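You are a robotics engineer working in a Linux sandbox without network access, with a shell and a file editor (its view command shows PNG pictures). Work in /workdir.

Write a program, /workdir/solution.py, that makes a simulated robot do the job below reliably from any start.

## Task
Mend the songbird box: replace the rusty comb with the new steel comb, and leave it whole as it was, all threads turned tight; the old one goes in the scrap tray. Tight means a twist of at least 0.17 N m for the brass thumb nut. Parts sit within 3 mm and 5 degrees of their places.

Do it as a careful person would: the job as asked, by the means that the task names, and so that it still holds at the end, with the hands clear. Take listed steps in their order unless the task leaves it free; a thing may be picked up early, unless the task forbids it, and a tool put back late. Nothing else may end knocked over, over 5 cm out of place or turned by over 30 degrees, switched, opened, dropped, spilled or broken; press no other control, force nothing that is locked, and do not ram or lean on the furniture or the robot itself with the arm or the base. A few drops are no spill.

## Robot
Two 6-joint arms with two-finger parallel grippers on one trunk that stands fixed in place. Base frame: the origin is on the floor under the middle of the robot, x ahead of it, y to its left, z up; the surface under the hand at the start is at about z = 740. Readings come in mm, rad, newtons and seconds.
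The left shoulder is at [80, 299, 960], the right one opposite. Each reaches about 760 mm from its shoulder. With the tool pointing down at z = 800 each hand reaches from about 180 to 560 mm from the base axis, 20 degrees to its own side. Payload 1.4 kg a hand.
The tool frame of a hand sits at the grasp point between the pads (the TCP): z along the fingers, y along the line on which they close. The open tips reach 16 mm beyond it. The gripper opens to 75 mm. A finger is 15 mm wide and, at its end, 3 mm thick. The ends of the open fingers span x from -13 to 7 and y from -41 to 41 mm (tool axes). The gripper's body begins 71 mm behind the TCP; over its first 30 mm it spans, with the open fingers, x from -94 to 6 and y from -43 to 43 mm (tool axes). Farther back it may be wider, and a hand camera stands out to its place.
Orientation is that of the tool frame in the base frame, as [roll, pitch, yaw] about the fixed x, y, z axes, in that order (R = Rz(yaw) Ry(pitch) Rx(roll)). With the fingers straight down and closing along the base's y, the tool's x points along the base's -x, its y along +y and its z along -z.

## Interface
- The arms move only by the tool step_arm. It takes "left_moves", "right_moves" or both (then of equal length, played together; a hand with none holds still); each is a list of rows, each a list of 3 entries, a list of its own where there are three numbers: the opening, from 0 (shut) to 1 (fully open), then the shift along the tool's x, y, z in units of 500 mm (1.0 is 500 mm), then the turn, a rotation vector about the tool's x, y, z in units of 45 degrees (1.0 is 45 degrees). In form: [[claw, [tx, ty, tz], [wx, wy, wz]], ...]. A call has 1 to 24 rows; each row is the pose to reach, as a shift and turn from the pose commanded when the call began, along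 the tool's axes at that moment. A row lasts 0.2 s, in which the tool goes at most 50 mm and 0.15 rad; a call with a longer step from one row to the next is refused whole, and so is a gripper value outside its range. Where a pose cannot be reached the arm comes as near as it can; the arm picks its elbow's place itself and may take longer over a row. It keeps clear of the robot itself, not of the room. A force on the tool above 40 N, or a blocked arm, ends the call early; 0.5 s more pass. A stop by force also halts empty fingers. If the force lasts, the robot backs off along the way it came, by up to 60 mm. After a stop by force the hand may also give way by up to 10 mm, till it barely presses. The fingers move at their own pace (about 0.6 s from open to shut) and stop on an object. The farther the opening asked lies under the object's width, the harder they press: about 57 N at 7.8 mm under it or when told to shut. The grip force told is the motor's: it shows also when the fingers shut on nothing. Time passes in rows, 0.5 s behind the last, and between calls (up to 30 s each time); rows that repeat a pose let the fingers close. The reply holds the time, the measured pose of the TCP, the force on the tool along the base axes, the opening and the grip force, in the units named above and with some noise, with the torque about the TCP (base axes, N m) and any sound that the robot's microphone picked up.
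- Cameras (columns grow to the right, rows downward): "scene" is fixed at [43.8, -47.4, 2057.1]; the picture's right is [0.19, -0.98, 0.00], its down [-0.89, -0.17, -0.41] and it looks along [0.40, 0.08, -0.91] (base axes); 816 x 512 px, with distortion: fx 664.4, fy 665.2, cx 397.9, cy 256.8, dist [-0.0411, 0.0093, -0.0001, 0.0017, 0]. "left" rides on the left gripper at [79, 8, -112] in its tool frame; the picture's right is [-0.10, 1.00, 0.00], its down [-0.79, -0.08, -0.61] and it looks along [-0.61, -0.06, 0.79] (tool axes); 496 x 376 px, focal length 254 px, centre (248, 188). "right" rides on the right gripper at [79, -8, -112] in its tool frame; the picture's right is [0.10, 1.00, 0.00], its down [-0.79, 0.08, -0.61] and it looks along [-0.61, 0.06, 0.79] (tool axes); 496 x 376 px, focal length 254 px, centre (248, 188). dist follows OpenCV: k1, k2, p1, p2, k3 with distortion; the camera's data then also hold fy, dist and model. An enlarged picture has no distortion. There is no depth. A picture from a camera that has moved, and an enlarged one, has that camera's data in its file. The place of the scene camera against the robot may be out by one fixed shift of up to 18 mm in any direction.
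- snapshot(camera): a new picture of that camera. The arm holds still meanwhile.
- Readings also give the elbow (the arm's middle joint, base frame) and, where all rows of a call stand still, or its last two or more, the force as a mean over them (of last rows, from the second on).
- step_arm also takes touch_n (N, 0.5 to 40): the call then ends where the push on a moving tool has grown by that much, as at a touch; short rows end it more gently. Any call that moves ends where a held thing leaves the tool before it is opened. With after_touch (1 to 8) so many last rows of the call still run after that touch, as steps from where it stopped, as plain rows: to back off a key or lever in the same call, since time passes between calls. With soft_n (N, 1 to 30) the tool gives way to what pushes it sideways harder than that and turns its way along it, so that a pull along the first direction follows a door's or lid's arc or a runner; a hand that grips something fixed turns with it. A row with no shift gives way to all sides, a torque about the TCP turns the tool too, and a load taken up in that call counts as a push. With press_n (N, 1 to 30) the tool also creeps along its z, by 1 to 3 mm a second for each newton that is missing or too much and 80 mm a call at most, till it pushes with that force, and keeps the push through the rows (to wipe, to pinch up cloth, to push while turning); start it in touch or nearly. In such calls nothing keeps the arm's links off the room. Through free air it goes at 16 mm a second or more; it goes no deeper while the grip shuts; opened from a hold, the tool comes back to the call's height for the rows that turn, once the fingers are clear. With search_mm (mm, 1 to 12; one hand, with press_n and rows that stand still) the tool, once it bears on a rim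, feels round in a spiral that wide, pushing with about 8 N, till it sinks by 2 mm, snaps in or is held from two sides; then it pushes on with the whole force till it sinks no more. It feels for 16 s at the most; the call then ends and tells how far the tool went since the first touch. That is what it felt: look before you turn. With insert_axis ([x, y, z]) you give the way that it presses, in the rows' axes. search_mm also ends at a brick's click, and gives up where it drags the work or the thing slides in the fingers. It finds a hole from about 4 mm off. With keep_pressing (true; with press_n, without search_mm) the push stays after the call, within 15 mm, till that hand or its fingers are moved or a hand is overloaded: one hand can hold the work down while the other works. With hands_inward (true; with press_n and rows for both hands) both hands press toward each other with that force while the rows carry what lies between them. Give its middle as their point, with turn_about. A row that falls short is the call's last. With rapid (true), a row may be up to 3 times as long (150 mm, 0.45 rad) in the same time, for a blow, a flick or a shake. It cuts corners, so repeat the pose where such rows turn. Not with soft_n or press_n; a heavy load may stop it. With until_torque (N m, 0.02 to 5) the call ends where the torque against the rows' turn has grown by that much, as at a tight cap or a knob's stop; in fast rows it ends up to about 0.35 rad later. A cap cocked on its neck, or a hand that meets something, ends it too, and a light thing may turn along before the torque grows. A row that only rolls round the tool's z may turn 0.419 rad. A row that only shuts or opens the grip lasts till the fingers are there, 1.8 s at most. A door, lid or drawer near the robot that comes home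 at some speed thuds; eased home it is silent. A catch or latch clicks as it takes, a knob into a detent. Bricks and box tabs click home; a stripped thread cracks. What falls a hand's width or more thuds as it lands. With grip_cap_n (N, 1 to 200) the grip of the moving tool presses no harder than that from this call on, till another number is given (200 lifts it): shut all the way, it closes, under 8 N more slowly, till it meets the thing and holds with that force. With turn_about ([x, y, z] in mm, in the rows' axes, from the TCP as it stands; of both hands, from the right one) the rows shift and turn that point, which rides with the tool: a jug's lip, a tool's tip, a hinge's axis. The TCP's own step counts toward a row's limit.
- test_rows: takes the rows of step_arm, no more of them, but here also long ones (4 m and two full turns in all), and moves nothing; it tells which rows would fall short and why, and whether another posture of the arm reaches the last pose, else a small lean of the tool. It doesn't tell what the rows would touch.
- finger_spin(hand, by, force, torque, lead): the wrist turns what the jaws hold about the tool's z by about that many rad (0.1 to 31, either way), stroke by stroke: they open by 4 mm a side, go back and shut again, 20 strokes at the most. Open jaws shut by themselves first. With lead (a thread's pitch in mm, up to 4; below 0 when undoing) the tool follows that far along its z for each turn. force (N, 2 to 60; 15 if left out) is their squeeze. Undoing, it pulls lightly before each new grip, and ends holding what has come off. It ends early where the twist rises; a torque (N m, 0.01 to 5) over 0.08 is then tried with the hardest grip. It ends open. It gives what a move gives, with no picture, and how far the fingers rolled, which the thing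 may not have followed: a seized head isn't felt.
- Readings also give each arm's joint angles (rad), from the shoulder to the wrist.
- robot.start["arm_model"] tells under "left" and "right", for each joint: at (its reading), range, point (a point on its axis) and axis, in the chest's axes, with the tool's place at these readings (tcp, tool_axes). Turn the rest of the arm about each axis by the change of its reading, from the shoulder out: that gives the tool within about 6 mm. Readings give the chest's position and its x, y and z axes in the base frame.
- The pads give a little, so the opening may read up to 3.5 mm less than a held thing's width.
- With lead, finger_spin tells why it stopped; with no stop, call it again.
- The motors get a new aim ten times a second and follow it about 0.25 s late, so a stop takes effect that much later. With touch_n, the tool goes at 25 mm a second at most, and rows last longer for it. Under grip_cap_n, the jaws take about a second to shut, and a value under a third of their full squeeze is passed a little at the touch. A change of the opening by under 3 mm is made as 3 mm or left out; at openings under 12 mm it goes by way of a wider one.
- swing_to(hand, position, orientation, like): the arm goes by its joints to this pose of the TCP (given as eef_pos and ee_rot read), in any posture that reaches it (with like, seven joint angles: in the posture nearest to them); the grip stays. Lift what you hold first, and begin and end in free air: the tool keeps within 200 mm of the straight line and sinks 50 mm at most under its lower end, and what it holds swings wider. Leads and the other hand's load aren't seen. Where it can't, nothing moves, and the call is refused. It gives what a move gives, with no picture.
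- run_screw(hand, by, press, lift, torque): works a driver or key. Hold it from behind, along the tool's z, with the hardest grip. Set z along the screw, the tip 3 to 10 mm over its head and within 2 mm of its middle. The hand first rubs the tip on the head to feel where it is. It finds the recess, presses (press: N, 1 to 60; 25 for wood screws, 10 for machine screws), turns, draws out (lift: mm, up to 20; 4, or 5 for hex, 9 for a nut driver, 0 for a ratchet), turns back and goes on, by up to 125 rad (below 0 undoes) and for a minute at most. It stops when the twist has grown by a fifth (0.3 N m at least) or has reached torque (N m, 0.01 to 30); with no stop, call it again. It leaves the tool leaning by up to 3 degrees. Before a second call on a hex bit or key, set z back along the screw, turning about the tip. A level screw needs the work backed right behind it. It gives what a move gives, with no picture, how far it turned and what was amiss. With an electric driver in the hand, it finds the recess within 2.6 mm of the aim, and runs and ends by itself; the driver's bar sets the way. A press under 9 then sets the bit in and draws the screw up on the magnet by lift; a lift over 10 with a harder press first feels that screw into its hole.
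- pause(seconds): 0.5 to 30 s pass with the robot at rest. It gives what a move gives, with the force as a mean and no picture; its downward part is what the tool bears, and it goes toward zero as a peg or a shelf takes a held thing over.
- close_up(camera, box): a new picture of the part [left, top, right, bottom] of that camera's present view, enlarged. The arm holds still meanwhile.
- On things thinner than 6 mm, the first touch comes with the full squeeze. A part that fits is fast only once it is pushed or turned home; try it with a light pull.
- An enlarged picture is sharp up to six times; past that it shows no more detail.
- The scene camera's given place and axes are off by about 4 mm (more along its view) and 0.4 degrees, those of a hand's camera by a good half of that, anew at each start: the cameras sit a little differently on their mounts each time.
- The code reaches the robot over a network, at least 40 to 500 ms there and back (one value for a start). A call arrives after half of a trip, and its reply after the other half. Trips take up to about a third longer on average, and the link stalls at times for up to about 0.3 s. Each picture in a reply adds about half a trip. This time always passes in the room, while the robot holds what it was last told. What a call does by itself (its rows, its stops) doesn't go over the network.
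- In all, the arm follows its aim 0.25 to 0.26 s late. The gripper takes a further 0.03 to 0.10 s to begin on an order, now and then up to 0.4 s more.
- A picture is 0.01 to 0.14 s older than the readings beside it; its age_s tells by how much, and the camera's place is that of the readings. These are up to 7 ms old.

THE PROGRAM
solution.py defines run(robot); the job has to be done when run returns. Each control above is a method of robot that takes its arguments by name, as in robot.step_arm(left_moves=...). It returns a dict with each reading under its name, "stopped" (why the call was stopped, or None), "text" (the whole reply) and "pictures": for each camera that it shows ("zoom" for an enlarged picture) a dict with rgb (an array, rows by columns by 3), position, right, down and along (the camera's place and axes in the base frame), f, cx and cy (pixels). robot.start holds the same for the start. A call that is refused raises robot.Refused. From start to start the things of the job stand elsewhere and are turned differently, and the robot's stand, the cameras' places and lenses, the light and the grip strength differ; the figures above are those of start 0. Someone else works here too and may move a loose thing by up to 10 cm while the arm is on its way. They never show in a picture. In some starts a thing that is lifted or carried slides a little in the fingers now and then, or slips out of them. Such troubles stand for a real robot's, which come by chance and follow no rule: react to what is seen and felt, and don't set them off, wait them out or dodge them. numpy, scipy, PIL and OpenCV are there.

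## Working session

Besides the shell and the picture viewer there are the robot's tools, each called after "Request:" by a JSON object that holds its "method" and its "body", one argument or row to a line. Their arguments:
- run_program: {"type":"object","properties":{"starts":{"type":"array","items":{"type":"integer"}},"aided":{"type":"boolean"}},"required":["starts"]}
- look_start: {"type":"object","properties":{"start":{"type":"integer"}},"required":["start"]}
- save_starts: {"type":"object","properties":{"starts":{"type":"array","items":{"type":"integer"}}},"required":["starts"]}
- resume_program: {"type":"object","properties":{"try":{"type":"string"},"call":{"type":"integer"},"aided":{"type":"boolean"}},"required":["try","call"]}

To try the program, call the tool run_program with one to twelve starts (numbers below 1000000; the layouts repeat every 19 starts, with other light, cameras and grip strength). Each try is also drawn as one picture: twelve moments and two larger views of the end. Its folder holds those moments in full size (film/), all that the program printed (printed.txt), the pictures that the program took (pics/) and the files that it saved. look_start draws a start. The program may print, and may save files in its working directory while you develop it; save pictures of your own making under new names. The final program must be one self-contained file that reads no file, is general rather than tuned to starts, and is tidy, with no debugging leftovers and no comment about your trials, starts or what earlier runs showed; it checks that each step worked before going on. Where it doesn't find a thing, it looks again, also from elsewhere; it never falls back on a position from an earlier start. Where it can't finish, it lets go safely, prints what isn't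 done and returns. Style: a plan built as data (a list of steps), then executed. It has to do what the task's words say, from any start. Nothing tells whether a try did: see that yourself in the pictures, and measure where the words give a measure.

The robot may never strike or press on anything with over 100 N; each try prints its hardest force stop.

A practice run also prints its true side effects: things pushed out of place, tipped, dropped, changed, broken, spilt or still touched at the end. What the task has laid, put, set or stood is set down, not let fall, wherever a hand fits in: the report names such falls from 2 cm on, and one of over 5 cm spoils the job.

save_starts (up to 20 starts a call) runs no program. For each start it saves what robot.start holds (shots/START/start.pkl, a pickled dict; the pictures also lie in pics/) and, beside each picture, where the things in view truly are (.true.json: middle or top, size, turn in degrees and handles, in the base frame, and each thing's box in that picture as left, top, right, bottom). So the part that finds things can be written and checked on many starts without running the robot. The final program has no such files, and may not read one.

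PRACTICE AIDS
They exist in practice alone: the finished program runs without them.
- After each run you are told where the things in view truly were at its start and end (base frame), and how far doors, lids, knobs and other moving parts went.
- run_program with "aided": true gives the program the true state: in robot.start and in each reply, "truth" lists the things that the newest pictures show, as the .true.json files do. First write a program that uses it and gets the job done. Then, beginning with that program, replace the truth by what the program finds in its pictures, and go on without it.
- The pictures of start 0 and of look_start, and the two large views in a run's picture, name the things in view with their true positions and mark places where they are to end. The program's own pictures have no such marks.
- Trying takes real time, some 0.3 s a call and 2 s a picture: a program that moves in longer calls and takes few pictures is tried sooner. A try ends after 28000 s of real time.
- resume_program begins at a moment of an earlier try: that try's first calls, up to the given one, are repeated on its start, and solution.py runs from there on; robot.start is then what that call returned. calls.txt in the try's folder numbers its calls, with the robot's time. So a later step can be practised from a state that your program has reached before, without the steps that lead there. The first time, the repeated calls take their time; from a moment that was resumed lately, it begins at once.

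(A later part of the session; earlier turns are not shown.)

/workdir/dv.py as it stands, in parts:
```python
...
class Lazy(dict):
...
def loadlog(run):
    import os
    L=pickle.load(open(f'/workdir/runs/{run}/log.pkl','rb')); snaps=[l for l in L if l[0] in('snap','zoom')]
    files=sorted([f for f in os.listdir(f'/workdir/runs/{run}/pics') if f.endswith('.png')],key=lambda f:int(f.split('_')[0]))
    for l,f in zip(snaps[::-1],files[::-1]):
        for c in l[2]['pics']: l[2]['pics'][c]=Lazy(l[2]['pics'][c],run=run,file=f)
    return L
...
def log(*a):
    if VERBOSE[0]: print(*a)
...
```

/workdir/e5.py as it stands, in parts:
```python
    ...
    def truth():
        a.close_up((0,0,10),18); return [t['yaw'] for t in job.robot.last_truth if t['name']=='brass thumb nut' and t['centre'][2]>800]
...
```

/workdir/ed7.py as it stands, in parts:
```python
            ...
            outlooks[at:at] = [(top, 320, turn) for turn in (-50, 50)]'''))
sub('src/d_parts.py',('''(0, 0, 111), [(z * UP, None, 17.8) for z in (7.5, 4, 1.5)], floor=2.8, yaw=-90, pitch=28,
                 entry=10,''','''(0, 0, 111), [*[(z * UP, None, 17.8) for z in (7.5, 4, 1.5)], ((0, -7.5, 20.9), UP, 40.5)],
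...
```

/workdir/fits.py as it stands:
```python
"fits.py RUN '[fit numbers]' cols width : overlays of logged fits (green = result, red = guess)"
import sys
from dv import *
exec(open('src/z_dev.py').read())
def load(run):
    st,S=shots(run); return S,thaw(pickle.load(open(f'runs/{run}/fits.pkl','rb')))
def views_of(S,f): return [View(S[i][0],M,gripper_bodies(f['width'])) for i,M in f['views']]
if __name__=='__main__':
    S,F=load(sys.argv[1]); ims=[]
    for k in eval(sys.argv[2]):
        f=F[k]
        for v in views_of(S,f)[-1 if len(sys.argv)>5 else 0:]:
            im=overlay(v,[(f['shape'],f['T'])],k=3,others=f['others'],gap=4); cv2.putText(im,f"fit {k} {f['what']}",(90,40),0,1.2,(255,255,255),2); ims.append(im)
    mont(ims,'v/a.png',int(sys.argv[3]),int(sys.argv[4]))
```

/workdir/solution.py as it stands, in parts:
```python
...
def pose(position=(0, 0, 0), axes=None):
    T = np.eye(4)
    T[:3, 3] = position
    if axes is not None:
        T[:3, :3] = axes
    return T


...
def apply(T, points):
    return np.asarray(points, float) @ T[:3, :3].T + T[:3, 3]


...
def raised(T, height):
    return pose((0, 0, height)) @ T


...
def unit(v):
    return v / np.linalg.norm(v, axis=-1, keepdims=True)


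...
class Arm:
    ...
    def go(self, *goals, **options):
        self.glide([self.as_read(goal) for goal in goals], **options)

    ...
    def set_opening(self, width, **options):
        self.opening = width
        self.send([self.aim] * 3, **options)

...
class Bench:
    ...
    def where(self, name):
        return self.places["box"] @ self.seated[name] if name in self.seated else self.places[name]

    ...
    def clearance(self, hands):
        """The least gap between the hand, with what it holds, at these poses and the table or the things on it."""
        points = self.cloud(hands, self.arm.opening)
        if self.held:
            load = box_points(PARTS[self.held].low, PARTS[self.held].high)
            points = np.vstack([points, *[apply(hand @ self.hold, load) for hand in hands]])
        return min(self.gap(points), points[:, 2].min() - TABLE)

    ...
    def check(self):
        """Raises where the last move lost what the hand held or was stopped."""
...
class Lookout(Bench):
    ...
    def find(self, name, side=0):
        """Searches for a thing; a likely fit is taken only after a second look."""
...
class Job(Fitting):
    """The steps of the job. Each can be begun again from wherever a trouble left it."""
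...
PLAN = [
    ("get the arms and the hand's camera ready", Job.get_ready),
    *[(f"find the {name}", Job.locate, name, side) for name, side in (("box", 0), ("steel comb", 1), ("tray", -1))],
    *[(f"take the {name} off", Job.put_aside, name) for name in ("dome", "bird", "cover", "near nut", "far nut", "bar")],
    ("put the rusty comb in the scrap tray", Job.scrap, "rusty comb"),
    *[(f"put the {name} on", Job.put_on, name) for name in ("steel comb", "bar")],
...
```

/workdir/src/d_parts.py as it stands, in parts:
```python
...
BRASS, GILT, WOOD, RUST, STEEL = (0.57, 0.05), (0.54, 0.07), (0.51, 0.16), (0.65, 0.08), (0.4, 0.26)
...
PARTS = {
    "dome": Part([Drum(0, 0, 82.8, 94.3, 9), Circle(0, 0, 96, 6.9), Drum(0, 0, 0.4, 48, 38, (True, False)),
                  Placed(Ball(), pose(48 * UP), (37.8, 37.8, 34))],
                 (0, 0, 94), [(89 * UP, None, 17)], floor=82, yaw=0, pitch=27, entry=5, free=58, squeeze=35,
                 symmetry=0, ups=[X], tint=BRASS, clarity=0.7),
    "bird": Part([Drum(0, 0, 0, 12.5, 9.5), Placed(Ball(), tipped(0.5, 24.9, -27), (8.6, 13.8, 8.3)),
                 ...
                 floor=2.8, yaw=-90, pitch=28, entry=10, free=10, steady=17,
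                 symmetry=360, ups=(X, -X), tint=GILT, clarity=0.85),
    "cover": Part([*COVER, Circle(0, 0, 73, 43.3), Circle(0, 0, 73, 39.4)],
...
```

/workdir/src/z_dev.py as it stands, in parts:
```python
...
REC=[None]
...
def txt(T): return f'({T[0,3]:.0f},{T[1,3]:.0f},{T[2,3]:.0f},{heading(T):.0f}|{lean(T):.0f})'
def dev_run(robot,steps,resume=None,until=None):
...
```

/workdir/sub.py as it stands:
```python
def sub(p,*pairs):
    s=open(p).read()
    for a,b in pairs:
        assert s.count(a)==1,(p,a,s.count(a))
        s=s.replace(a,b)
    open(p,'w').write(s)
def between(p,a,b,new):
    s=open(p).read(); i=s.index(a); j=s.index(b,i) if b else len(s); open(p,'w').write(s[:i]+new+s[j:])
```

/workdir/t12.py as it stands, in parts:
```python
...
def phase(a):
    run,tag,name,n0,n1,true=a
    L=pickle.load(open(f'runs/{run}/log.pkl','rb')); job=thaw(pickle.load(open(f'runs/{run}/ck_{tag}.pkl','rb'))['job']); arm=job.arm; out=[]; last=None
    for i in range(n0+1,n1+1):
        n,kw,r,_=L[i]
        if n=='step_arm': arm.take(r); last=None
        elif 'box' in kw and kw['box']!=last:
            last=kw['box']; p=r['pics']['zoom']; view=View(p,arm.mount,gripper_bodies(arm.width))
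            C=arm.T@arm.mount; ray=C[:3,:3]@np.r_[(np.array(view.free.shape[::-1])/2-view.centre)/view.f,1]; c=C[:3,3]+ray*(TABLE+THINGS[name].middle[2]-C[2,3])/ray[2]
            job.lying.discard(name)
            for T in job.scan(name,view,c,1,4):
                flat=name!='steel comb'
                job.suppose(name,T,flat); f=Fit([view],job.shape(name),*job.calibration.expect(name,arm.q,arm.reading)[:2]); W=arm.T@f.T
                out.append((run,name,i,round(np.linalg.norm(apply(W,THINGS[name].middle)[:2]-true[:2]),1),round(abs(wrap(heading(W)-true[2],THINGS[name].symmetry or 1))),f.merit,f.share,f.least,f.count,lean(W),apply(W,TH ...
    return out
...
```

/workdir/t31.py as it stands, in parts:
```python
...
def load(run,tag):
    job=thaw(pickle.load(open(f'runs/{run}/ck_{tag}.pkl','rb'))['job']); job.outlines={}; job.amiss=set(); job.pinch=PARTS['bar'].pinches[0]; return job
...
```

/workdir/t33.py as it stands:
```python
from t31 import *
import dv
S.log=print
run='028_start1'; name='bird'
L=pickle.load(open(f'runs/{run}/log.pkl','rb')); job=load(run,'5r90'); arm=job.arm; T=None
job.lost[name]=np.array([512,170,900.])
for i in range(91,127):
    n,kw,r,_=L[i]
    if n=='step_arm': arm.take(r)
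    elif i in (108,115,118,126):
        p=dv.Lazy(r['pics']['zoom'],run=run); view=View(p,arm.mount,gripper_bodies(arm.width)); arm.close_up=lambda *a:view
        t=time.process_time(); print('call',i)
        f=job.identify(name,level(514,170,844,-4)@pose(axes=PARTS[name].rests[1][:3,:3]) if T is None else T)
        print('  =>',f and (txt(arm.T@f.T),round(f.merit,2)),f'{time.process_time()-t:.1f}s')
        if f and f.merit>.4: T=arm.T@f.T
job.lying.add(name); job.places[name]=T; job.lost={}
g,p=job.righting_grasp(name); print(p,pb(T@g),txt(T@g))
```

```bash
cd /workdir && python - <<'EOF'
from sub import *
sub('t33.py',("L=pickle.load(open(f'runs/{run}/log.pkl','rb'));","L=dv.loadlog(run);"),("p=dv.Lazy(r['pics']['zoom'],run=run);","p=r['pics']['zoom'];"))
EOF
python t33.py | awk '!/guess/||($(NF-2)>0.33)'
```

```text
call 108
    guess False (514,170,844,-4|90) -> (524,172,846,-3|93) 0.34 11 258
    guess False (514,171,844,-4|90) -> (512,172,844,15|89) 0.51 29 265
  => ('(512,172,844,15|89)', np.float64(0.51)) 1.5s
call 115
    guess False (512,172,844,15|89) -> (514,168,844,16|87) 0.52 42 236
    guess False (515,169,844,-4|90) -> (514,168,844,16|87) 0.51 41 237
    guess False (524,168,834,-25|0) -> (526,167,831,-26|6) 0.36 9 202
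  => ('(514,168,844,16|87)', np.float64(0.52)) 2.1s
call 118
    guess False (514,168,844,16|87) -> (513,168,846,17|88) 0.39 28 201
  => ('(513,168,846,17|88)', np.float64(0.39)) 1.8s
call 126
    guess False (514,168,844,16|87) -> (514,170,844,16|87) 0.53 40 236
    guess False (515,170,844,-4|90) -> (514,170,844,16|87) 0.51 41 235
  => ('(514,170,844,16|87)', np.float64(0.51)) 2.0s
Pinch(point=(0, -7.5, 20.9), axis=array([0., 0., 1.]), width=40.5) p15 b3 (534,164,854,-76|165)
```

```bash
cd /workdir && python - <<'EOF'
from sub import *
sub('src/d_parts.py',('tint=GILT, clarity=0.85','tint=GILT, clarity=0.8'))
EOF
cat > e10.py <<'EOF'

# practice only: the whole plan, with parts let fall on the way to exercise the recovery
def told(name):
    key={'steel comb':'steel','rusty comb':'rusty','near nut':'nut','far nut':'nut'}.get(name,name)
    return [(t['name'][:14],np.round(t.get('centre',t.get('top',0))).tolist(),t.get('yaw'),t.get('tilt')) for t in REC[0].truth.values() if key in t['name'] and 'songbird' not in t['name']]
def run(robot):
    rng=np.random.default_rng(SEED+int(abs(robot.start['left_eef_pos'][0])*10)); armed=[None]
    chosen=set(rng.choice(POOL,COUNT,replace=False).tolist())
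    travel=Job.travel; find=Job.find
    def trav(job,goal):
        arm=job.arm
        if job.held and armed[0]==job.held:
            armed[0]=None; way=goal[:2,3]-arm.T[:2,3]
            if rng.random()<0.2: travel(job,raised(goal,rng.uniform(0,30)))
            else:
                up=raised(arm.T,rng.uniform(5,50)); arm.go(up,pace=15)
                T=pose((*unit(way)*rng.uniform(0,60),0))@up
                if job.clearance([T])>8: arm.go(T,pace=15)
            log('!! LET FALL',job.held,txt(arm.T@job.hold))
            arm.set_opening(arm.width+14); arm.set_opening(0); job.check()
        travel(job,goal)
    def fnd(job,name,side=0):
        find(job,name,side)
        if name in PARTS: log('!! FOUND',name,txt(job.where(name)),'mid',np.round(apply(job.where(name),PARTS[name].middle)),told(name))
    Job.travel=trav; Job.find=fnd
    def wrap_step(i,step):
        first=[True]
        def act(job,*a):
            if first[0] and i in chosen: armed[0]=a[0]
            first[0]=False; step[1](job,*a)
        return (step[0],act,*step[2:])
    print('falls at',sorted(chosen))
    dev_run(robot,[wrap_step(i,s) for i,s in enumerate(PLAN)],RESUME,None)
RESUME=None; SEED=0; POOL=list(range(4,18)); COUNT=3
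EOF
cat src/[a-y]_*.py src/z_dev.py e10.py > solution.py; python -c "import solution"; cat summ.py
```

```text
"summ.py RUNNO : troubles and near misses of a batch"
import sys,glob,re
for d in sorted(glob.glob(f'runs/{sys.argv[1]}_start*')):
    L=open(d+'/dbg.txt').read().split('\n'); step=''; out=[]; tz=[]; hs=0
    for i,l in enumerate(L):
        if l.startswith('== step'): step=l.split()[2]; last=l
        if 'TROUBLE' in l or 'Traceback' in l or 'out of reach' in l or re.search('heard: (?!pop|snap)',l) or ('stopped' in l and 'torque grew' not in l):
            out.append(f'  [{step}] '+re.sub(r' F=.*? w=',' w=',l)[:190])
        m=re.match(r'  (sight|inspect) (.*) fit(\d+).*share=([\d.]+) n=(\d+) d=\[(.*)\]',l)
        if m:
            v=[float(x) for x in m[6].split()]
            if float(m[4])<0.48 or (m[1]=='inspect' and (max(map(abs,v[:3]))>2.5 or max(map(abs,v[3:]))>2.5)): out.append(f'  [{step}] {l.strip()[:130]}')
        if 'heard: snap' in l: tz.append('snap@'+re.search(r'F=\[.*, (.*?)\]',l)[1])
        if 'heard: pop' in l: tz.append('pop@'+re.search(r'F=\[.*, (.*?)\]',l)[1])
        if 'torque grew' in l:
            t=[re.search(r'Tz=(\S+)',x)[1] for x in L[i+1:i+12] if x.startswith('#')]; w=[float(re.search(r' w=(\S+)',x)[1]) for x in L[i+1:i+12] if x.startswith('#')]
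            k=next((j for j,x in enumerate(w) if x>28),len(w)); tz.append('T'+'/'.join(t[:k]))
    print(d[5:],last[8:45],*tz); print(*out[:int(sys.argv[2]) if len(sys.argv)>2 else 14],sep='\n') if out else None
```

Request:
{"method": "run_program", "body": {
  "starts": [0,1,2,3,4,5,6,7],
  "aided": true
}}

```text
start 0: the program ran to its end; ended at 2129 s after 1382 calls; force stops 0; side effects: none; picture: runs/030_start0/film.png
truly, at the start (base frame, mm): songbird box middle [530.0, 190.0, 800.0], turned -90.0 degrees; steel comb middle [621.0, 390.0, 752.0], turned -130.0 degrees; walnut cover middle [530.0, 190.0, 808.0], turned -90.0 degrees; clear dome middle [530.0, 190.0, 882.0], turned -90.0 degrees; yellow bird middle [530.0, 194.0, 871.0], turned -90.0 degrees; scrap tray top [592.0, -16.0, 744.0], turned -95.0 degrees; scrap tray middle [592.0, -16.0, 751.0], turned -95.0 degrees
truly, at the end (base frame, mm): songbird box middle [530.0, 190.0, 800.0], turned -90.0 degrees; walnut cover middle [529.0, 190.0, 808.0], turned -90.0 degrees; clear dome middle [292.0, 53.0, 778.0], turned -120.0 degrees; yellow bird middle [530.0, 194.0, 871.0], turned -88.0 degrees; rusty comb middle [590.0, -15.0, 750.0], turned -121.0 degrees; scrap tray top [592.0, -16.0, 744.0], turned -95.0 degrees; spares board middle [611.0, 437.0, 746.0], turned -94.0 degrees
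falls at [5, 14, 17]
take the bird off: the bird slipped out of the fingers
turn the near nut on tight: the near nut slipped out of the fingers
put the dome on: the dome slipped out of the fingers
put the dome on: the dome slipped out of the fingers
put the dome on: the dome is nowhere to be seen
put the dome on: the dome is nowhere to be seen
put the dome on: the dome is nowhere to be seen
put the dome on: the dome is nowhere to be seen
NOT DONE put the dome on

start 1: the program ran to its end; ended at 1788 s after 959 calls; force stops 0; side effects: none; picture: runs/030_start1/film.png
truly, at the start (base frame, mm): songbird box middle [530.0, 140.0, 800.0], turned -90.0 degrees; steel comb middle [655.0, 306.0, 746.0], turned 74.0 degrees; walnut cover middle [530.0, 140.0, 808.0], turned -90.0 degrees; clear dome middle [530.0, 140.0, 882.0], turned -90.0 degrees; yellow bird middle [530.0, 144.0, 871.0], turned -90.0 degrees; scrap tray top [610.0, -45.0, 744.0], turned -93.0 degrees; scrap tray middle [610.0, -45.0, 751.0], turned -93.0 degrees
truly, at the end (base frame, mm): songbird box middle [530.0, 141.0, 800.0], turned -90.0 degrees; walnut cover middle [529.0, 140.0, 808.0], turned -90.0 degrees; clear dome middle [530.0, 140.0, 882.0], turned -90.0 degrees; yellow bird middle [530.0, 144.0, 871.0], turned -88.0 degrees; rusty comb middle [612.0, -45.0, 750.0], turned -122.0 degrees; scrap tray top [610.0, -45.0, 744.0], turned -93.0 degrees; spares board middle [570.0, 373.0, 746.0], turned -114.0 degrees
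falls at [7, 13, 16]
take the near nut off: the near nut slipped out of the fingers
turn the far nut on tight: the far nut slipped out of the fingers
put the bird on: the bird is not where it was
put the bird on: the bird slipped out of the fingers
done

start 2: the program ran to its end; ended at 945 s after 570 calls; force stops 0; side effects: wm dome on the floor; picture: runs/030_start2/film.png
truly, at the start (base frame, mm): songbird box middle [530.0, 140.0, 800.0], turned -90.0 degrees; steel comb middle [617.0, 384.0, 754.0], turned -50.0 degrees; walnut cover middle [530.0, 140.0, 808.0], turned -90.0 degrees; clear dome middle [530.0, 140.0, 882.0], turned -90.0 degrees; yellow bird middle [530.0, 144.0, 871.0], turned -90.0 degrees; scrap tray top [602.0, -69.0, 744.0], turned -101.0 degrees; scrap tray middle [602.0, -69.0, 751.0], turned -101.0 degrees
truly, at the end (base frame, mm): songbird box middle [530.0, 140.0, 800.0], turned -90.0 degrees; steel comb middle [617.0, 384.0, 754.0], turned -50.0 degrees; walnut cover middle [530.0, 140.0, 808.0], turned -90.0 degrees; yellow bird middle [530.0, 144.0, 871.0], turned -90.0 degrees; scrap tray top [601.0, -69.0, 744.0], turned -100.0 degrees; spares board middle [584.0, 354.0, 746.0], turned -128.0 degrees
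falls at [4, 8, 13]
take the dome off: the dome slipped out of the fingers
take the dome off: the dome is nowhere to be seen
take the dome off: the dome is nowhere to be seen
take the dome off: the dome is nowhere to be seen
take the dome off: the dome is nowhere to be seen
take the dome off: the dome is nowhere to be seen
NOT DONE take the dome off

start 3: the program ran to its end; ended at 577 s after 279 calls; force stops 0; side effects: none; picture: runs/030_start3/film.png
truly, at the start (base frame, mm): songbird box middle [530.0, 140.0, 800.0], turned -90.0 degrees; steel comb middle [631.0, 363.0, 752.0], turned 15.0 degrees; walnut cover middle [530.0, 140.0, 808.0], turned -90.0 degrees; clear dome middle [530.0, 140.0, 882.0], turned -90.0 degrees; yellow bird middle [530.0, 144.0, 871.0], turned -90.0 degrees; scrap tray top [604.0, -71.0, 744.0], turned -71.0 degrees; scrap tray middle [604.0, -71.0, 751.0], turned -71.0 degrees
truly, at the end (base frame, mm): 
falls at [7, 13, 17]
take the near nut off: the near nut slipped out of the fingers
take the near nut off: the near nut is not where it was
take the near nut off: the near nut is not where it was
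take the near nut off: the near nut is not where it was
take the near nut off: the near nut is not where it was
take the near nut off: the near nut is not where it was
NOT DONE take the near nut off

start 4: the program ran to its end; ended at 2099 s after 1024 calls; force stops 0; side effects: none; picture: runs/030_start4/film.png
truly, at the start (base frame, mm): songbird box middle [480.0, 190.0, 800.0], turned -90.0 degrees; steel comb middle [519.0, 401.0, 752.0], turned 47.0 degrees; walnut cover middle [480.0, 190.0, 808.0], turned -90.0 degrees; clear dome middle [480.0, 190.0, 882.0], turned -90.0 degrees; yellow bird middle [480.0, 194.0, 871.0], turned -90.0 degrees; scrap tray top [565.0, -21.0, 744.0], turned -86.0 degrees; scrap tray middle [565.0, -21.0, 751.0], turned -86.0 degrees; spares board middle [553.0, 435.0, 746.0], turned -61.0 degrees
truly, at the end (base frame, mm): songbird box middle [479.0, 190.0, 800.0], turned -90.0 degrees; walnut cover middle [479.0, 191.0, 808.0], turned -90.0 degrees; clear dome middle [480.0, 190.0, 882.0], turned -89.0 degrees; yellow bird middle [479.0, 194.0, 871.0], turned -87.0 degrees; rusty comb middle [563.0, -22.0, 750.0], turned -122.0 degrees; scrap tray top [565.0, -21.0, 744.0], turned -86.0 degrees; spares board middle [553.0, 436.0, 746.0], turned -61.0 degrees
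falls at [5, 13, 14]
take the bird off: the bird slipped out of the fingers
take the bird off: the bird lies where the fingers can't take it
take the bird off: the bird lies where the fingers can't take it
take the bird off: something is in the way of the bird
turn the far nut on tight: the far nut slipped out of the fingers
turn the near nut on tight: the near nut slipped out of the fingers
put the cover on: the cover is not where it was
done

start 5: the program ran to its end; ended at 1417 s after 814 calls; force stops 0; side effects: none; picture: runs/030_start5/film.png
truly, at the start (base frame, mm): songbird box middle [480.0, 190.0, 800.0], turned -90.0 degrees; steel comb middle [610.0, 407.0, 752.0], turned -10.0 degrees; walnut cover middle [480.0, 190.0, 808.0], turned -90.0 degrees; clear dome middle [480.0, 190.0, 882.0], turned -90.0 degrees; yellow bird middle [480.0, 194.0, 871.0], turned -90.0 degrees; scrap tray top [551.0, -12.0, 744.0], turned -86.0 degrees; scrap tray middle [551.0, -12.0, 751.0], turned -86.0 degrees; spares board middle [572.0, 435.0, 746.0], turned -102.0 degrees
truly, at the end (base frame, mm): songbird box middle [479.0, 192.0, 800.0], turned -90.0 degrees; walnut cover middle [479.0, 191.0, 808.0], turned -90.0 degrees; clear dome middle [479.0, 192.0, 882.0], turned -91.0 degrees; yellow bird middle [479.0, 196.0, 871.0], turned -88.0 degrees; rusty comb middle [550.0, -11.0, 750.0], turned -123.0 degrees; scrap tray top [551.0, -12.0, 744.0], turned -86.0 degrees; spares board middle [572.0, 436.0, 746.0], turned -102.0 degrees
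falls at [6, 13, 14]
take the cover off: the cover slipped out of the fingers
turn the far nut on tight: the far nut slipped out of the fingers
turn the near nut on tight: the near nut slipped out of the fingers
done

start 6: the program ran to its end; ended at 1592 s after 967 calls; force stops 0; side effects: none; picture: runs/030_start6/film.png
truly, at the start (base frame, mm): songbird box middle [530.0, 140.0, 800.0], turned -90.0 degrees; steel comb middle [581.0, 341.0, 752.0], turned 143.0 degrees; walnut cover middle [530.0, 140.0, 808.0], turned -90.0 degrees; clear dome middle [530.0, 140.0, 882.0], turned -90.0 degrees; yellow bird middle [530.0, 144.0, 871.0], turned -90.0 degrees; scrap tray top [623.0, -35.0, 744.0], turned -90.0 degrees; scrap tray middle [623.0, -35.0, 751.0], turned -90.0 degrees; spares board middle [617.0, 374.0, 746.0], turned -98.0 degrees
truly, at the end (base frame, mm): songbird box middle [530.0, 140.0, 800.0], turned -90.0 degrees; steel comb middle [280.0, 270.0, 746.0], turned -7.0 degrees; clamp bar middle [331.0, -56.0, 744.0], turned -144.0 degrees; walnut cover middle [405.0, 358.0, 782.0], turned -80.0 degrees; clear dome middle [357.0, 91.0, 788.0], turned -127.0 degrees; brass thumb nut middle [480.0, -31.0, 747.0], turned -69.0 degrees; brass thumb nut middle [407.0, -29.0, 747.0], turned 125.0 degrees; yellow bird middle [386.0, 209.0, 760.0], turned -15.0 degrees; rusty comb middle [628.0, -41.0, 750.0], turned -121.0 degrees; scrap tray top [623.0, -35.0, 744.0], turned -90.0 degrees; spares board middle [617.0, 374.0, 746.0], turned -98.0 degrees
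falls at [7, 8, 13]
find the tray: the tray is nowhere to be seen
take the near nut off: the near nut slipped out of the fingers
take the far nut off: the far nut slipped out of the fingers
put the steel comb on: the arm was stopped: the pose is out of reach
put the steel comb on: the arm was stopped: the pose is out of reach
put the steel comb on: the arm was stopped: the pose is out of reach
put the steel comb on: the arm was stopped: the pose is out of reach
put the steel comb on: the arm was stopped: the pose is out of reach
put the steel comb on: the arm was stopped: the pose is out of reach
NOT DONE put the steel comb on

start 7: the program ran to its end; ended at 1956 s after 934 calls; force stops 0; side effects: none; picture: runs/030_start7/film.png
truly, at the start (base frame, mm): songbird box middle [530.0, 140.0, 800.0], turned -90.0 degrees; steel comb middle [611.0, 379.0, 752.0], turned -68.0 degrees; walnut cover middle [530.0, 140.0, 808.0], turned -90.0 degrees; clear dome middle [530.0, 140.0, 882.0], turned -90.0 degrees; yellow bird middle [530.0, 144.0, 871.0], turned -90.0 degrees; scrap tray top [586.0, -66.0, 744.0], turned -97.0 degrees; scrap tray middle [586.0, -66.0, 751.0], turned -97.0 degrees
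truly, at the end (base frame, mm): songbird box middle [529.0, 141.0, 800.0], turned -91.0 degrees; walnut cover middle [527.0, 141.0, 808.0], turned -91.0 degrees; clear dome middle [529.0, 141.0, 882.0], turned 40.0 degrees; yellow bird middle [529.0, 145.0, 871.0], turned -89.0 degrees; rusty comb middle [584.0, -65.0, 750.0], turned -126.0 degrees; scrap tray top [586.0, -66.0, 744.0], turned -97.0 degrees; spares board middle [664.0, 388.0, 746.0], turned -114.0 degrees
falls at [6, 14, 17]
take the dome off: the dome slipped out of the fingers
take the dome off: the dome is not where it was
take the cover off: the cover slipped out of the fingers
put the bar on: the bar slipped out of the fingers
turn the near nut on tight: the near nut slipped out of the fingers
put the dome on: the dome is not where it was
put the dome on: the dome slipped out of the fingers
done
```

```bash
cd /workdir; for s in 3 6; do echo "--- $s"; grep -n -E "!!|^== |stopped|out of reach|heard: (thud|clat)" runs/030_start$s/dbg.txt | cut -c1-250 | grep -v "torque grew" | head -42; done
```

```text
--- 3
1:== step 0 at call 0 real 0s cpu 0s: get the arms and the hand's camera ready
7:== step 1 at call 6 real 11s cpu 1s: find the box
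25:== step 2 at call 17 real 48s cpu 5s: find the steel comb
92:!! FOUND steel comb (631,360,740,104|0) mid [643. 363. 747.] [('steel comb', [631.0, 363.0, 752.0], 15.0, 0)]
93:== step 3 at call 27 real 92s cpu 19s: find the tray
113:== step 4 at call 34 real 112s cpu 21s: take the dome off
137:== step 5 at call 56 real 166s cpu 23s: take the bird off
170:== step 6 at call 87 real 255s cpu 26s: take the cover off
200:== step 7 at call 115 real 324s cpu 29s: take the near nut off
285:!! LET FALL near nut (486,158,857,0|1)
286:#193 3r  t=378 p=[472.3, 157.7, 875.1] F=[0.1, 0.1, -0.3] Tz=0.02 w=37.2 heard: thud
288:!! TROUBLE take the near nut off the near nut slipped out of the fingers
289:== step 7r194 at call 194 real 673s cpu 38s: recover
331:!! FOUND near nut (449,163,754,-13|180) mid [449. 163. 747.] [('walnut cover', [456.0, 389.0, 785.0], -78.0, 2), ('brass thumb nu', [557.0, 196.0, 810.0], -90.0, 0)]
338:!! TROUBLE take the near nut off the near nut is not where it was
339:== step 7r209 at call 209 real 734s cpu 55s: recover
380:!! FOUND near nut (449,163,754,-44|180) mid [449. 163. 747.] [('walnut cover', [456.0, 389.0, 785.0], -78.0, 2), ('brass thumb nu', [557.0, 196.0, 810.0], -90.0, 0)]
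387:!! TROUBLE take the near nut off the near nut is not where it was
388:== step 7r223 at call 223 real 775s cpu 63s: recover
514:!! FOUND near nut (448,163,754,-57|180) mid [448. 163. 747.] [('walnut cover', [456.0, 389.0, 785.0], -78.0, 2), ('brass thumb nu', [557.0, 196.0, 810.0], -90.0, 0)]
521:!! TROUBLE take the near nut off the near nut is not where it was
522:== step 7r242 at call 242 real 840s cpu 80s: recover
648:!! FOUND near nut (448,163,754,-69|180) mid [448. 163. 747.] [('walnut cover', [456.0, 389.0, 785.0], -78.0, 2), ('brass thumb nu', [557.0, 196.0, 810.0], -90.0, 0)]
655:!! TROUBLE take the near nut off the near nut is not where it was
656:== step 7r261 at call 261 real 902s cpu 97s: recover
697:!! FOUND near nut (449,163,754,-48|180) mid [449. 163. 747.] [('walnut cover', [456.0, 389.0, 785.0], -78.0, 2), ('brass thumb nu', [557.0, 196.0, 810.0], -90.0, 0)]
704:!! TROUBLE take the near nut off the near nut is not where it was
--- 6
1:== step 0 at call 0 real 0s cpu 0s: get the arms and the hand's camera ready
7:== step 1 at call 6 real 11s cpu 1s: find the box
46:== step 2 at call 23 real 60s cpu 11s: find the steel comb
199:!! FOUND steel comb (583,336,747,-126|2) mid [573. 343. 754.] [('steel comb', [581.0, 341.0, 752.0], 143.0, 0)]
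200:== step 3 at call 49 real 171s cpu 43s: find the tray
450:!! TROUBLE find the tray the tray is nowhere to be seen
451:== step 3r138 at call 138 real 350s cpu 68s: recover
543:== step 4 at call 171 real 412s cpu 77s: take the dome off
569:== step 5 at call 195 real 463s cpu 80s: take the bird off
606:== step 6 at call 231 real 544s cpu 84s: take the cover off
641:== step 7 at call 266 real 615s cpu 88s: take the near nut off
737:!! LET FALL near nut (470,-29,774,-129|0)
740:!! TROUBLE take the near nut off the near nut slipped out of the fingers
741:== step 7r363 at call 363 real 966s cpu 104s: recover
1806:!! FOUND near nut (456,2,755,-139|178) mid [456.   2. 748.] [('walnut cover', [405.0, 358.0, 782.0], -80.0, 0), ('brass thumb nu', [466.0, 3.0, 747.0], 142.0, 180)]
1957:!! FOUND near nut (481,532,752,-60|90) mid [477. 538. 752.] [('walnut cover', [405.0, 358.0, 782.0], -80.0, 0), ('brass thumb nu', [487.0, 535.0, 752.0], 30.0, 90)]
2016:== step 8 at call 544 real 1538s cpu 266s: take the far nut off
2112:!! LET FALL far nut (531,176,855,0|1)
2115:!! TROUBLE take the far nut off the far nut slipped out of the fingers
2116:== step 8r642 at call 642 real 1857s cpu 282s: recover
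3235:!! FOUND far nut (527,179,789,-0|20) mid [528. 177. 796.] [('walnut cover', [405.0, 358.0, 782.0], -80.0, 0), ('brass thumb nu', [540.0, 176.0, 793.0], 19.0, 20)]
3300:== step 9 at call 826 real 2402s cpu 469s: take the bar off
3331:== step 10 at call 856 real 2458s cpu 474s: put the rusty comb in the scrap tray
3370:== step 11 at call 898 real 2537s cpu 480s: put the steel comb on
3396:#922 24r  t=1542 p=[223.4, 278.2, 818.5] F=[0.6, -0.2, -1.3] Tz=-0.06 w=31.5 left hand out of reach, approached as far as the arm can: row 14 (row 14: the arm would meet the robot's body; short by 1.0 mm and 0.07 rad)
3397:#923 17r  t=1543 p=[223.4, 278.2, 818.5] F=[0.2, -0.3, -0.1] Tz=0.0 w=31.5 left hand out of reach, approached as far as the arm can: row 1 (row 1: the arm would meet the robot's body; short by 2.0 mm and 0.07 rad)
3398:#924 24r  t=1544 p=[223.4, 278.2, 818.5] F=[0.9, 0.4, -0.3] Tz=0.01 w=31.5 left hand out of reach, approached as far as the arm can: row 2 (row 2: the arm would meet the robot's body; short by 1.0 mm and 0.07 rad)
3399:#925 24r  t=1545 p=[223.4, 278.2, 818.5] F=[0.8, -0.2, 1.1] Tz=0.04 w=31.5 left hand out of reach, approached as far as the arm can: row 3 (row 3: the arm would meet the robot's body; short by 1.0 mm and 0.07 rad)
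3400:!! TROUBLE put the steel comb on the arm was stopped: the pose is out of reach
3401:== step 11r925 at call 925 real 2598s cpu 482s: recover
3404:#928 9r  t=1549 p=[223.4, 278.9, 818.3] F=[0.3, 0.8, 0.1] Tz=-0.01 w=42.4 left hand out of reach, approached as far as the arm can: row 1 (row 1: the arm would meet the robot's body; short by 7.0 mm and 0.0 rad)
3405:#929 18r  t=1550 p=[223.3, 279.0, 818.3] F=[-0.8, 1.0, 0.1] Tz=0.03 w=30.4 left hand out of reach, approached as far as the arm can: row 2 (row 2: the arm would meet the robot's body; short by 3.0 mm and 0.122 rad)
3406:#930 17r  t=1551 p=[223.3, 279.0, 818.3] F=[-0.8, 1.0, -0.2] Tz=0.0 w=30.4 left hand out of reach, approached as far as the arm can: row 1 (row 1: the arm would meet the robot's body; short by 2.0 mm and 0.122 rad)
3407:#931 24r  t=1552 p=[223.3, 279.0, 818.3] F=[-0.6, -0.2, -0.2] Tz=0.0 w=30.4 left hand out of reach, approached as far as the arm can: row 1 (row 1: the arm would meet the robot's body; short by 1.0 mm and 0.052 rad)
3408:#932 24r  t=1553 p=[223.4, 278.9, 818.3] F=[-0.2, 0.0, -0.2] Tz=-0.02 w=30.4 left hand out of reach, approached as far as the arm can: row 2 (row 2: the arm would meet the robot's body; short by 1.0 mm and 0.052 rad)
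3409:!! TROUBLE put the steel comb on the arm was stopped: the pose is out of reach
3410:== step 11r932 at call 932 real 2607s cpu 482s: recover
3413:#935 9r  t=1557 p=[223.4, 279.0, 818.3] F=[-0.1, 0.6, 0.3] Tz=0.0 w=41.3 left hand out of reach, approached as far as the arm can: row 1 (row 1: the arm would meet the robot's body; short by 8.0 mm and 0.0 rad)
3414:#936 18r  t=1558 p=[223.4, 279.0, 818.3] F=[0.1, 0.8, 0.9] Tz=0.04 w=30.4 left hand out of reach, approached as far as the arm can: row 2 (row 2: the arm would meet the robot's body; short by 2.0 mm and 0.122 rad)
3415:#937 17r  t=1559 p=[223.4, 279.0, 818.3] F=[-0.7, 0.5, -0.5] Tz=0.03 w=30.4 left hand out of reach, approached as far as the arm can: row 1 (row 1: the arm would meet the robot's body; short by 2.0 mm and 0.122 rad)
3416:#938 24r  t=1560 p=[223.4, 279.0, 818.3] F=[0.7, -0.9, -1.0] Tz=0.01 w=30.4 left hand out of reach, approached as far as the arm can: row 1 (row 1: the arm would meet the robot's body; short by 1.0 mm and 0.052 rad)
3417:#939 24r  t=1561 p=[223.4, 279.0, 818.3] F=[0.2, 0.4, -0.3] Tz=-0.05 w=30.4 left hand out of reach, approached as far as the arm can: row 2 (row 2: the arm would meet the robot's body; short by 1.0 mm and 0.052 rad)
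```

```bash
cd /workdir && sed -n '3370,3396p' runs/030_start6/dbg.txt | cut -c1-170; sed -n '290,338p' runs/030_start3/dbg.txt | awk '!/guess/||($(NF-2)>0.45)' | cut -c1-170; grep -o "pic\[[0-9, ]*\]" <(sed -n '320,338p' runs/030_start3/dbg.txt)
```

```text
== step 11 at call 898 real 2537s cpu 480s: put the steel comb on
#899 24r  t=1506 p=[590.9, 332.8, 837.5] F=[3.9, -0.5, -0.2] Tz=-0.03 w=31.2 
#900 2r  t=1507 p=[593.2, 332.1, 815.2] F=[-12.6, -0.8, -0.2] Tz=-0.08 w=31.2 
  sight steel comb fit94 pic[551] share=0.64 n=450 d=[-0.64  1.23 -0.37  0.02 -0.74 -0.84]
#902 5r  t=1510 p=[593.6, 332.9, 786.9] F=[0.4, 0.5, 1.3] Tz=0.01 w=31.2 
  sight steel comb fit95 pic[552] share=0.58 n=472 d=[ 0.62  0.1  -0.29  0.02  0.04 -0.09]
#904 5r  t=1512 p=[593.9, 333.1, 771.8] F=[0.7, -0.3, -0.3] Tz=0.03 w=31.2 
  sight steel comb fit96 pic[553] share=0.58 n=467 d=[ 0.21  0.25 -0.36  0.03  0.06 -0.06]
#906 2r  t=1513 p=[592.7, 333.3, 770.4] F=[-2.9, -0.6, 0.5] Tz=0.06 w=31.2 
#907 3r  t=1515 p=[591.9, 333.6, 770.5] F=[0.4, -0.2, 0.9] Tz=0.01 w=17.4 
#908 6r  t=1517 p=[587.6, 333.6, 774.4] F=[-4.6, -0.3, -2.3] Tz=0.0 w=17.4 
#909 4r  t=1518 p=[588.1, 332.8, 780.4] F=[3.3, -0.1, -2.4] Tz=0.0 w=17.4 
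#910 2r  t=1519 p=[586.8, 333.3, 782.8] F=[0.4, -0.2, -2.0] Tz=-0.01 w=17.4 
  inspect steel comb fit97 pic[554] share=0.62 n=357 d=[-0.17  0.47 -0.12  0.09  0.13  0.23]
  parking -> (258,272,740,82|0) hand -98 0.3s
#912 24r  t=1526 p=[375.3, 292.2, 914.0] F=[4.9, 0.9, -0.5] Tz=0.0 w=17.4 
#913 14r  t=1529 p=[269.5, 273.4, 787.1] F=[2.3, 0.7, -3.0] Tz=-0.05 w=17.4 
    grain 0.021 of 2
  inspect steel comb fit98 pic[556] share=0.67 n=361 d=[-0.04 -0.39 -0.32 -0.12 -0.14 -0.07]
#916 3r  t=1531 p=[266.4, 273.3, 769.4] F=[-4.3, 1.3, 0.4] Tz=-0.04 w=17.4 
#917 6r  t=1533 p=[266.5, 273.6, 762.3] F=[-4.8, 0.9, 16.2] Tz=-0.03 w=17.4 
  lower [] -> -0.4072868332344797
#918 3r  t=1535 p=[266.6, 274.2, 762.9] F=[-5.2, -1.2, 7.3] Tz=0.08 w=17.4 
#919 3r  t=1536 p=[264.8, 274.1, 762.9] F=[-2.5, 0.0, 5.9] Tz=0.03 w=28.3 
#920 4r  t=1538 p=[264.7, 273.7, 780.6] F=[3.6, 1.2, -2.0] Tz=-0.01 w=28.3 
  sight steel comb fit99 pic[557] share=0.69 n=389 d=[-0.19 -0.69  1.12 -0.17  0.15  0.42]
#922 24r  t=1542 p=[223.4, 278.2, 818.5] F=[0.6, -0.2, -1.3] Tz=-0.06 w=31.5 left hand out of reach, approached as far as the arm can: row 14 (row 14: the arm would meet 
#195 2r  t=381 p=[473.0, 157.4, 877.4] F=[-2.0, 0.6, -0.8] Tz=-0.01 w=0.0 
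#196 3r  t=383 p=[473.1, 157.5, 877.4] F=[0.4, -0.3, 0.0] Tz=0.04 w=28.1 
#197 9r  t=385 p=[469.5, 158.9, 929.4] F=[0.1, 1.3, -0.4] Tz=-0.02 w=28.1 
#198 24r  t=391 p=[487.9, 241.6, 944.0] F=[-4.2, 0.7, -1.4] Tz=0.05 w=0.0 
#199 4r  t=393 p=[501.4, 245.9, 945.8] F=[4.0, -0.3, 1.0] Tz=0.03 w=0.0 
    guess True (453,167,740,0|0) -> (453,166,739,-0|0) 0.47 37 157
    guess False (453,167,740,0|0) -> (453,163,736,-0|0) 0.59 45 152
    guess True (453,163,754,0|180) -> (453,163,754,87|180) 0.60 68 242
    guess False (453,163,754,0|180) -> (453,163,754,64|180) 0.61 59 242
#202 17r  t=412 p=[393.0, 168.0, 855.6] F=[-0.3, 0.5, 0.6] Tz=-0.06 w=0.0 
    guess False (453,163,754,87|180) -> (449,163,755,-59|179) 0.65 64 305
    guess True (449,163,754,0|180) -> (449,163,755,-16|180) 0.60 67 306
    guess False (449,163,754,0|180) -> (448,163,755,-59|179) 0.65 63 305
    guess True (446,163,740,0|0) -> (447,163,739,0|0) 0.55 45 194
    guess False (446,163,740,0|0) -> (448,163,738,0|1) 0.62 42 194
    guess False (451,162,752,-4|90) -> (460,163,751,0|82) 0.47 29 195
  sight near nut fit36 pic[85] share=0.66 n=306 d=[ 0.36  0.24 -0.63  0.02 -0.13  0.01]
!! FOUND near nut (449,163,754,-13|180) mid [449. 163. 747.] [('walnut cover', [456.0, 389.0, 785.0], -78.0, 2), ('brass thumb nu', [557.0, 196.0, 810.0], -90.0, 0)]
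#204 19r  t=420 p=[440.3, 168.8, 795.4] F=[1.0, 0.4, 1.1] Tz=0.01 w=36.0 
    grain 0.022 of 2
  sight near nut fit37 pic[87] share=0.63 n=435 d=[-0.84  0.52 -1.08  0.22 -0.53  0.1 ]
#207 5r  t=423 p=[441.9, 169.7, 765.1] F=[-0.5, 0.1, 0.8] Tz=0.01 w=36.0 
    grain 0.025 of 2
  sight near nut fit38 pic[89] share=0.12 n=517 d=[-0.27  0.14  0.42 -0.02 -0.04 -0.  ]
!! TROUBLE take the near nut off the near nut is not where it was
pic[85]
pic[87]
pic[89]
```

```bash
cd /workdir && python fits.py 030_start3 "[36,37,38]" 3 520
```

```text
(no output)
```

View /workdir/v/a.png

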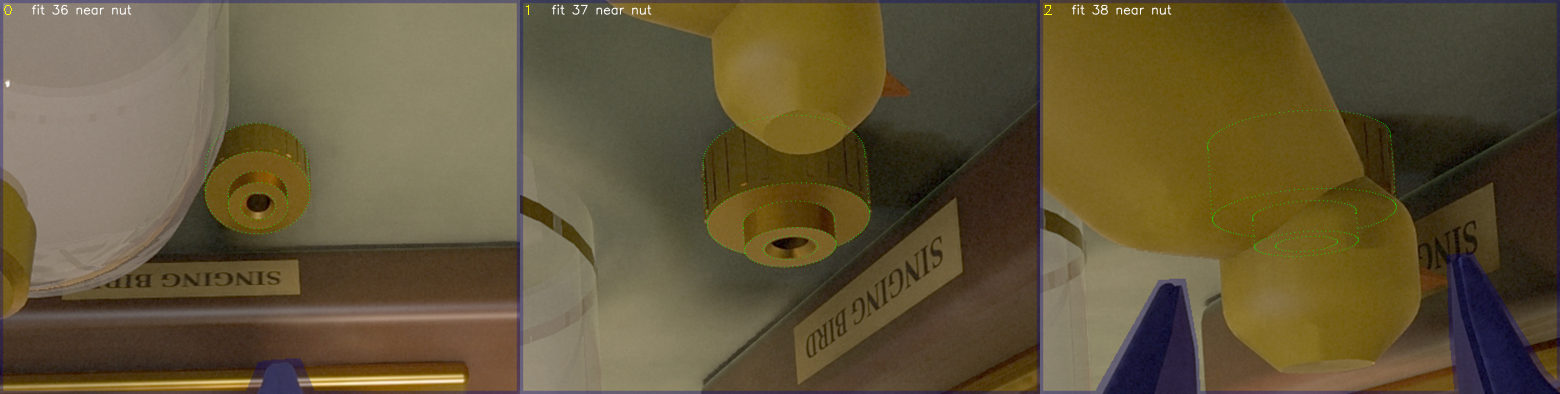

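```bash
cd /workdir && sed -n '7,46p' runs/030_start6/dbg.txt | awk '!/guess/||($(NF-2)>0.3)' | cut -c1-150 | grep -v grain; echo ...; sed -n '200,542p' runs/030_start6/dbg.txt | awk '!/guess/||($(NF-2)>0.33)' | grep -v grain| cut -c1-110 | head -60
```

```text
== step 1 at call 6 real 11s cpu 1s: find the box
#7 10r  t=12 p=[340.0, 277.5, 1002.5] F=[2.3, -0.2, 1.2] Tz=-0.06 w=0.0 
    guess True (564,128,740,-7|0) -> (547,139,754,1|2) 0.46 90 692
    guess True (564,128,740,21|0) -> (549,139,754,1|3) 0.48 113 694
    guess True (535,146,740,-7|0) -> (548,139,754,1|2) 0.48 77 563
    guess True (535,135,740,21|0) -> (550,139,753,1|3) 0.46 87 564
#15 14r  t=26 p=[439.3, 137.0, 984.7] F=[-3.6, 2.2, -2.0] Tz=-0.02 w=0.0 
    guess True (547,130,740,0|0) -> (544,128,747,0|2) 0.59 119 549
    guess True (547,130,740,-28|0) -> (543,127,748,-1|3) 0.40 69 553
    guess True (547,130,740,28|0) -> (542,130,747,2|1) 0.37 46 549
  sight box fit1 pic[9] share=0.62 n=549 d=[-3.18 -2.07  7.03 -1.12 -2.22  0.23]
#17 14r  t=31 p=[500.8, 212.3, 987.7] F=[-5.0, 0.9, -1.9] Tz=0.02 w=0.0 
  sight box fit2 pic[10] share=0.60 n=459 d=[ 2.34  1.99 -0.92 -0.56 -1.26  0.16]
#19 24r  t=37 p=[398.5, 168.4, 951.5] F=[2.4, -1.1, 0.6] Tz=-0.01 w=0.0 
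  sight box fit3 pic[11] share=0.55 n=429 d=[-0.47 -0.14  0.21 -0.39  0.35 -0.01]
#21 20r  t=42 p=[445.3, 84.9, 978.1] F=[-4.3, 3.0, -2.4] Tz=-0.03 w=0.0 
  sight box fit4 pic[13] share=0.57 n=471 d=[ 0.69  0.18  0.96 -0.04 -0.09 -0.05]
== step 2 at call 23 real 60s cpu 11s: find the steel comb
...
== step 3 at call 49 real 171s cpu 43s: find the tray
#50 16r  t=108 p=[434.8, 83.5, 950.4] F=[0.9, -0.4, -0.1] Tz=-0.04 w=0.0 
    guess True (617,-43,740,0|0) -> (625,-43,737,-0|0) 0.39 26 230
    guess True (747,254,740,-90|0) -> (751,251,741,-93|0) 0.34 8 140
    guess True (747,239,740,0|0) -> (760,241,741,-2|0) 0.36 12 147
    guess True (620,-43,740,0|0) -> (618,-37,742,1|0) 0.39 27 253
#59 17r  t=117 p=[540.0, -29.6, 869.1] F=[0.7, 0.1, 0.2] Tz=-0.02 w=0.0 
    guess True (620,-40,740,0|0) -> (618,-41,747,1|1) 0.51 38 210
    guess True (613,-48,740,-83|0) -> (619,-50,734,-88|0) 0.41 27 221
    guess True (613,-48,740,83|0) -> (618,-39,734,92|0) 0.40 27 221
    guess True (620,12,740,21|0) -> (619,-42,747,3|1) 0.39 38 208
#62 24r  t=124 p=[353.6, 270.7, 1010.4] F=[2.5, -0.8, 1.8] Tz=0.05 w=0.0 
    guess True (747,317,740,83|0) -> (750,317,741,86|0) 0.34 13 218
    guess True (587,362,740,-90|0) -> (577,354,747,-97|1) 0.38 28 215
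    guess True (587,362,740,83|0) -> (577,354,747,83|1) 0.38 27 215
    guess True (590,362,740,-90|0) -> (577,354,747,-97|1) 0.40 32 240
    guess True (590,354,740,83|0) -> (577,354,747,83|1) 0.40 33 240
    guess True (747,332,740,83|0) -> (750,317,741,86|0) 0.34 14 221
    guess True (617,-28,740,-28|0) -> (621,-31,738,-0|0) 0.35 27 242
    guess True (617,-36,740,0|0) -> (622,-31,737,0|0) 0.39 26 242
#70 17r  t=132 p=[522.4, 388.3, 896.4] F=[-4.9, -1.2, -1.0] Tz=0.03 w=0.0 
    guess True (594,364,740,83|0) -> (593,363,742,83|0) 0.35 17 199
    guess True (601,379,740,-7|0) -> (602,372,740,-7|0) 0.36 20 191
    guess True (601,371,740,-90|0) -> (593,363,742,-97|0) 0.34 17 199
    guess True (601,349,740,-21|0) -> (603,372,740,-7|0) 0.35 19 191
#72 13r  t=136 p=[450.0, 265.2, 911.5] F=[4.2, -0.2, 0.6] Tz=-0.05 w=0.0 
    guess True (590,352,740,-90|0) -> (580,349,745,-97|1) 0.41 35 247
    guess True (590,352,740,76|0) -> (580,349,745,83|1) 0.41 36 247
    guess True (587,330,740,69|0) -> (580,350,744,83|1) 0.36 29 217
    guess True (587,352,740,83|0) -> (580,350,744,83|1) 0.38 30 217
    guess True (587,352,740,76|0) -> (580,349,745,83|1) 0.39 34 242
    guess True (594,352,740,-90|0) -> (580,349,745,-97|1) 0.39 33 242
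#80 13r  t=144 p=[526.2, 383.4, 895.6] F=[-4.5, -1.6, -0.8] Tz=0.02 w=0.0 
    guess True (604,374,740,-7|0) -> (602,372,740,-7|0) 0.35 19 195
#82 11r  t=148 p=[440.2, 416.3, 938.0] F=[2.7, 0.7, -0.3] Tz=0.0 w=0.0 
    guess True (602,377,740,0|0) -> (594,372,739,-7|0) 0.36 19 238
#90 20r  t=157 p=[326.8, 71.1, 969.1] F=[-0.8, 0.5, 0.3] Tz=-0.03 w=0.0 
    guess True (615,-33,740,0|0) -> (618,-34,739,0|0) 0.50 51 244
    guess True (600,-40,740,-90|0) -> (606,-41,741,-89|0) 0.49 44 210
    guess True (600,-40,740,83|0) -> (606,-41,741,91|0) 0.49 46 210
    guess True (600,-33,740,28|0) -> (617,-34,739,1|0) 0.46 48 243
    guess True (611,-33,740,0|0) -> (618,-34,739,1|0) 0.50 48 227
    guess True (604,-40,740,-90|0) -> (606,-42,741,-89|0) 0.46 40 196
    guess True (604,-40,740,83|0) -> (606,-42,740,91|0) 0.46 40 195
    guess True (604,-33,740,28|0) -> (611,-31,743,1|0) 0.46 45 229
    guess True (607,-29,740,0|0) -> (617,-34,739,1|0) 0.52 59 255
    guess True (600,-43,740,-90|0) -> (606,-44,741,-89|0) 0.55 57 216
    guess True (600,-43,740,83|0) -> (606,-44,741,91|0) 0.55 56 216
    guess True (600,-29,740,28|0) -> (611,-31,743,1|0) 0.53 62 259
#100 19r  t=167 p=[538.0, -16.0, 886.3] F=[-2.0, 1.9, -0.4] Tz=-0.03 w=0.0 
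    guess True (635,-36,740,0|0) -> (631,-34,748,1|1) 0.45 31 186
    guess True (628,-36,740,-90|0) -> (629,-43,737,-88|0) 0.42 29 204
    guess True (620,-36,740,83|0) -> (628,-30,737,92|0) 0.36 22 208
    guess True (635,9,740,28|0) -> (634,-36,743,1|0) 0.37 25 182
#102 24r  t=173 p=[301.8, 253.6, 971.1] F=[2.1, -0.1, 1.2] Tz=0.05 w=0.0 
#103 2r  t=174 p=[301.7, 253.5, 971.0] F=[1.3, -0.6, 0.8] Tz=0.01 w=0.0 
    guess True (582,362,740,-90|0) -> (570,356,746,-98|1) 0.38 33 243
    guess True (585,362,740,-90|0) -> (570,356,746,-98|1) 0.39 31 257
    guess True (577,362,740,83|0) -> (570,356,746,82|1) 0.39 32 257
    guess True (585,362,740,83|0) -> (570,356,746,82|1) 0.38 33 274
```

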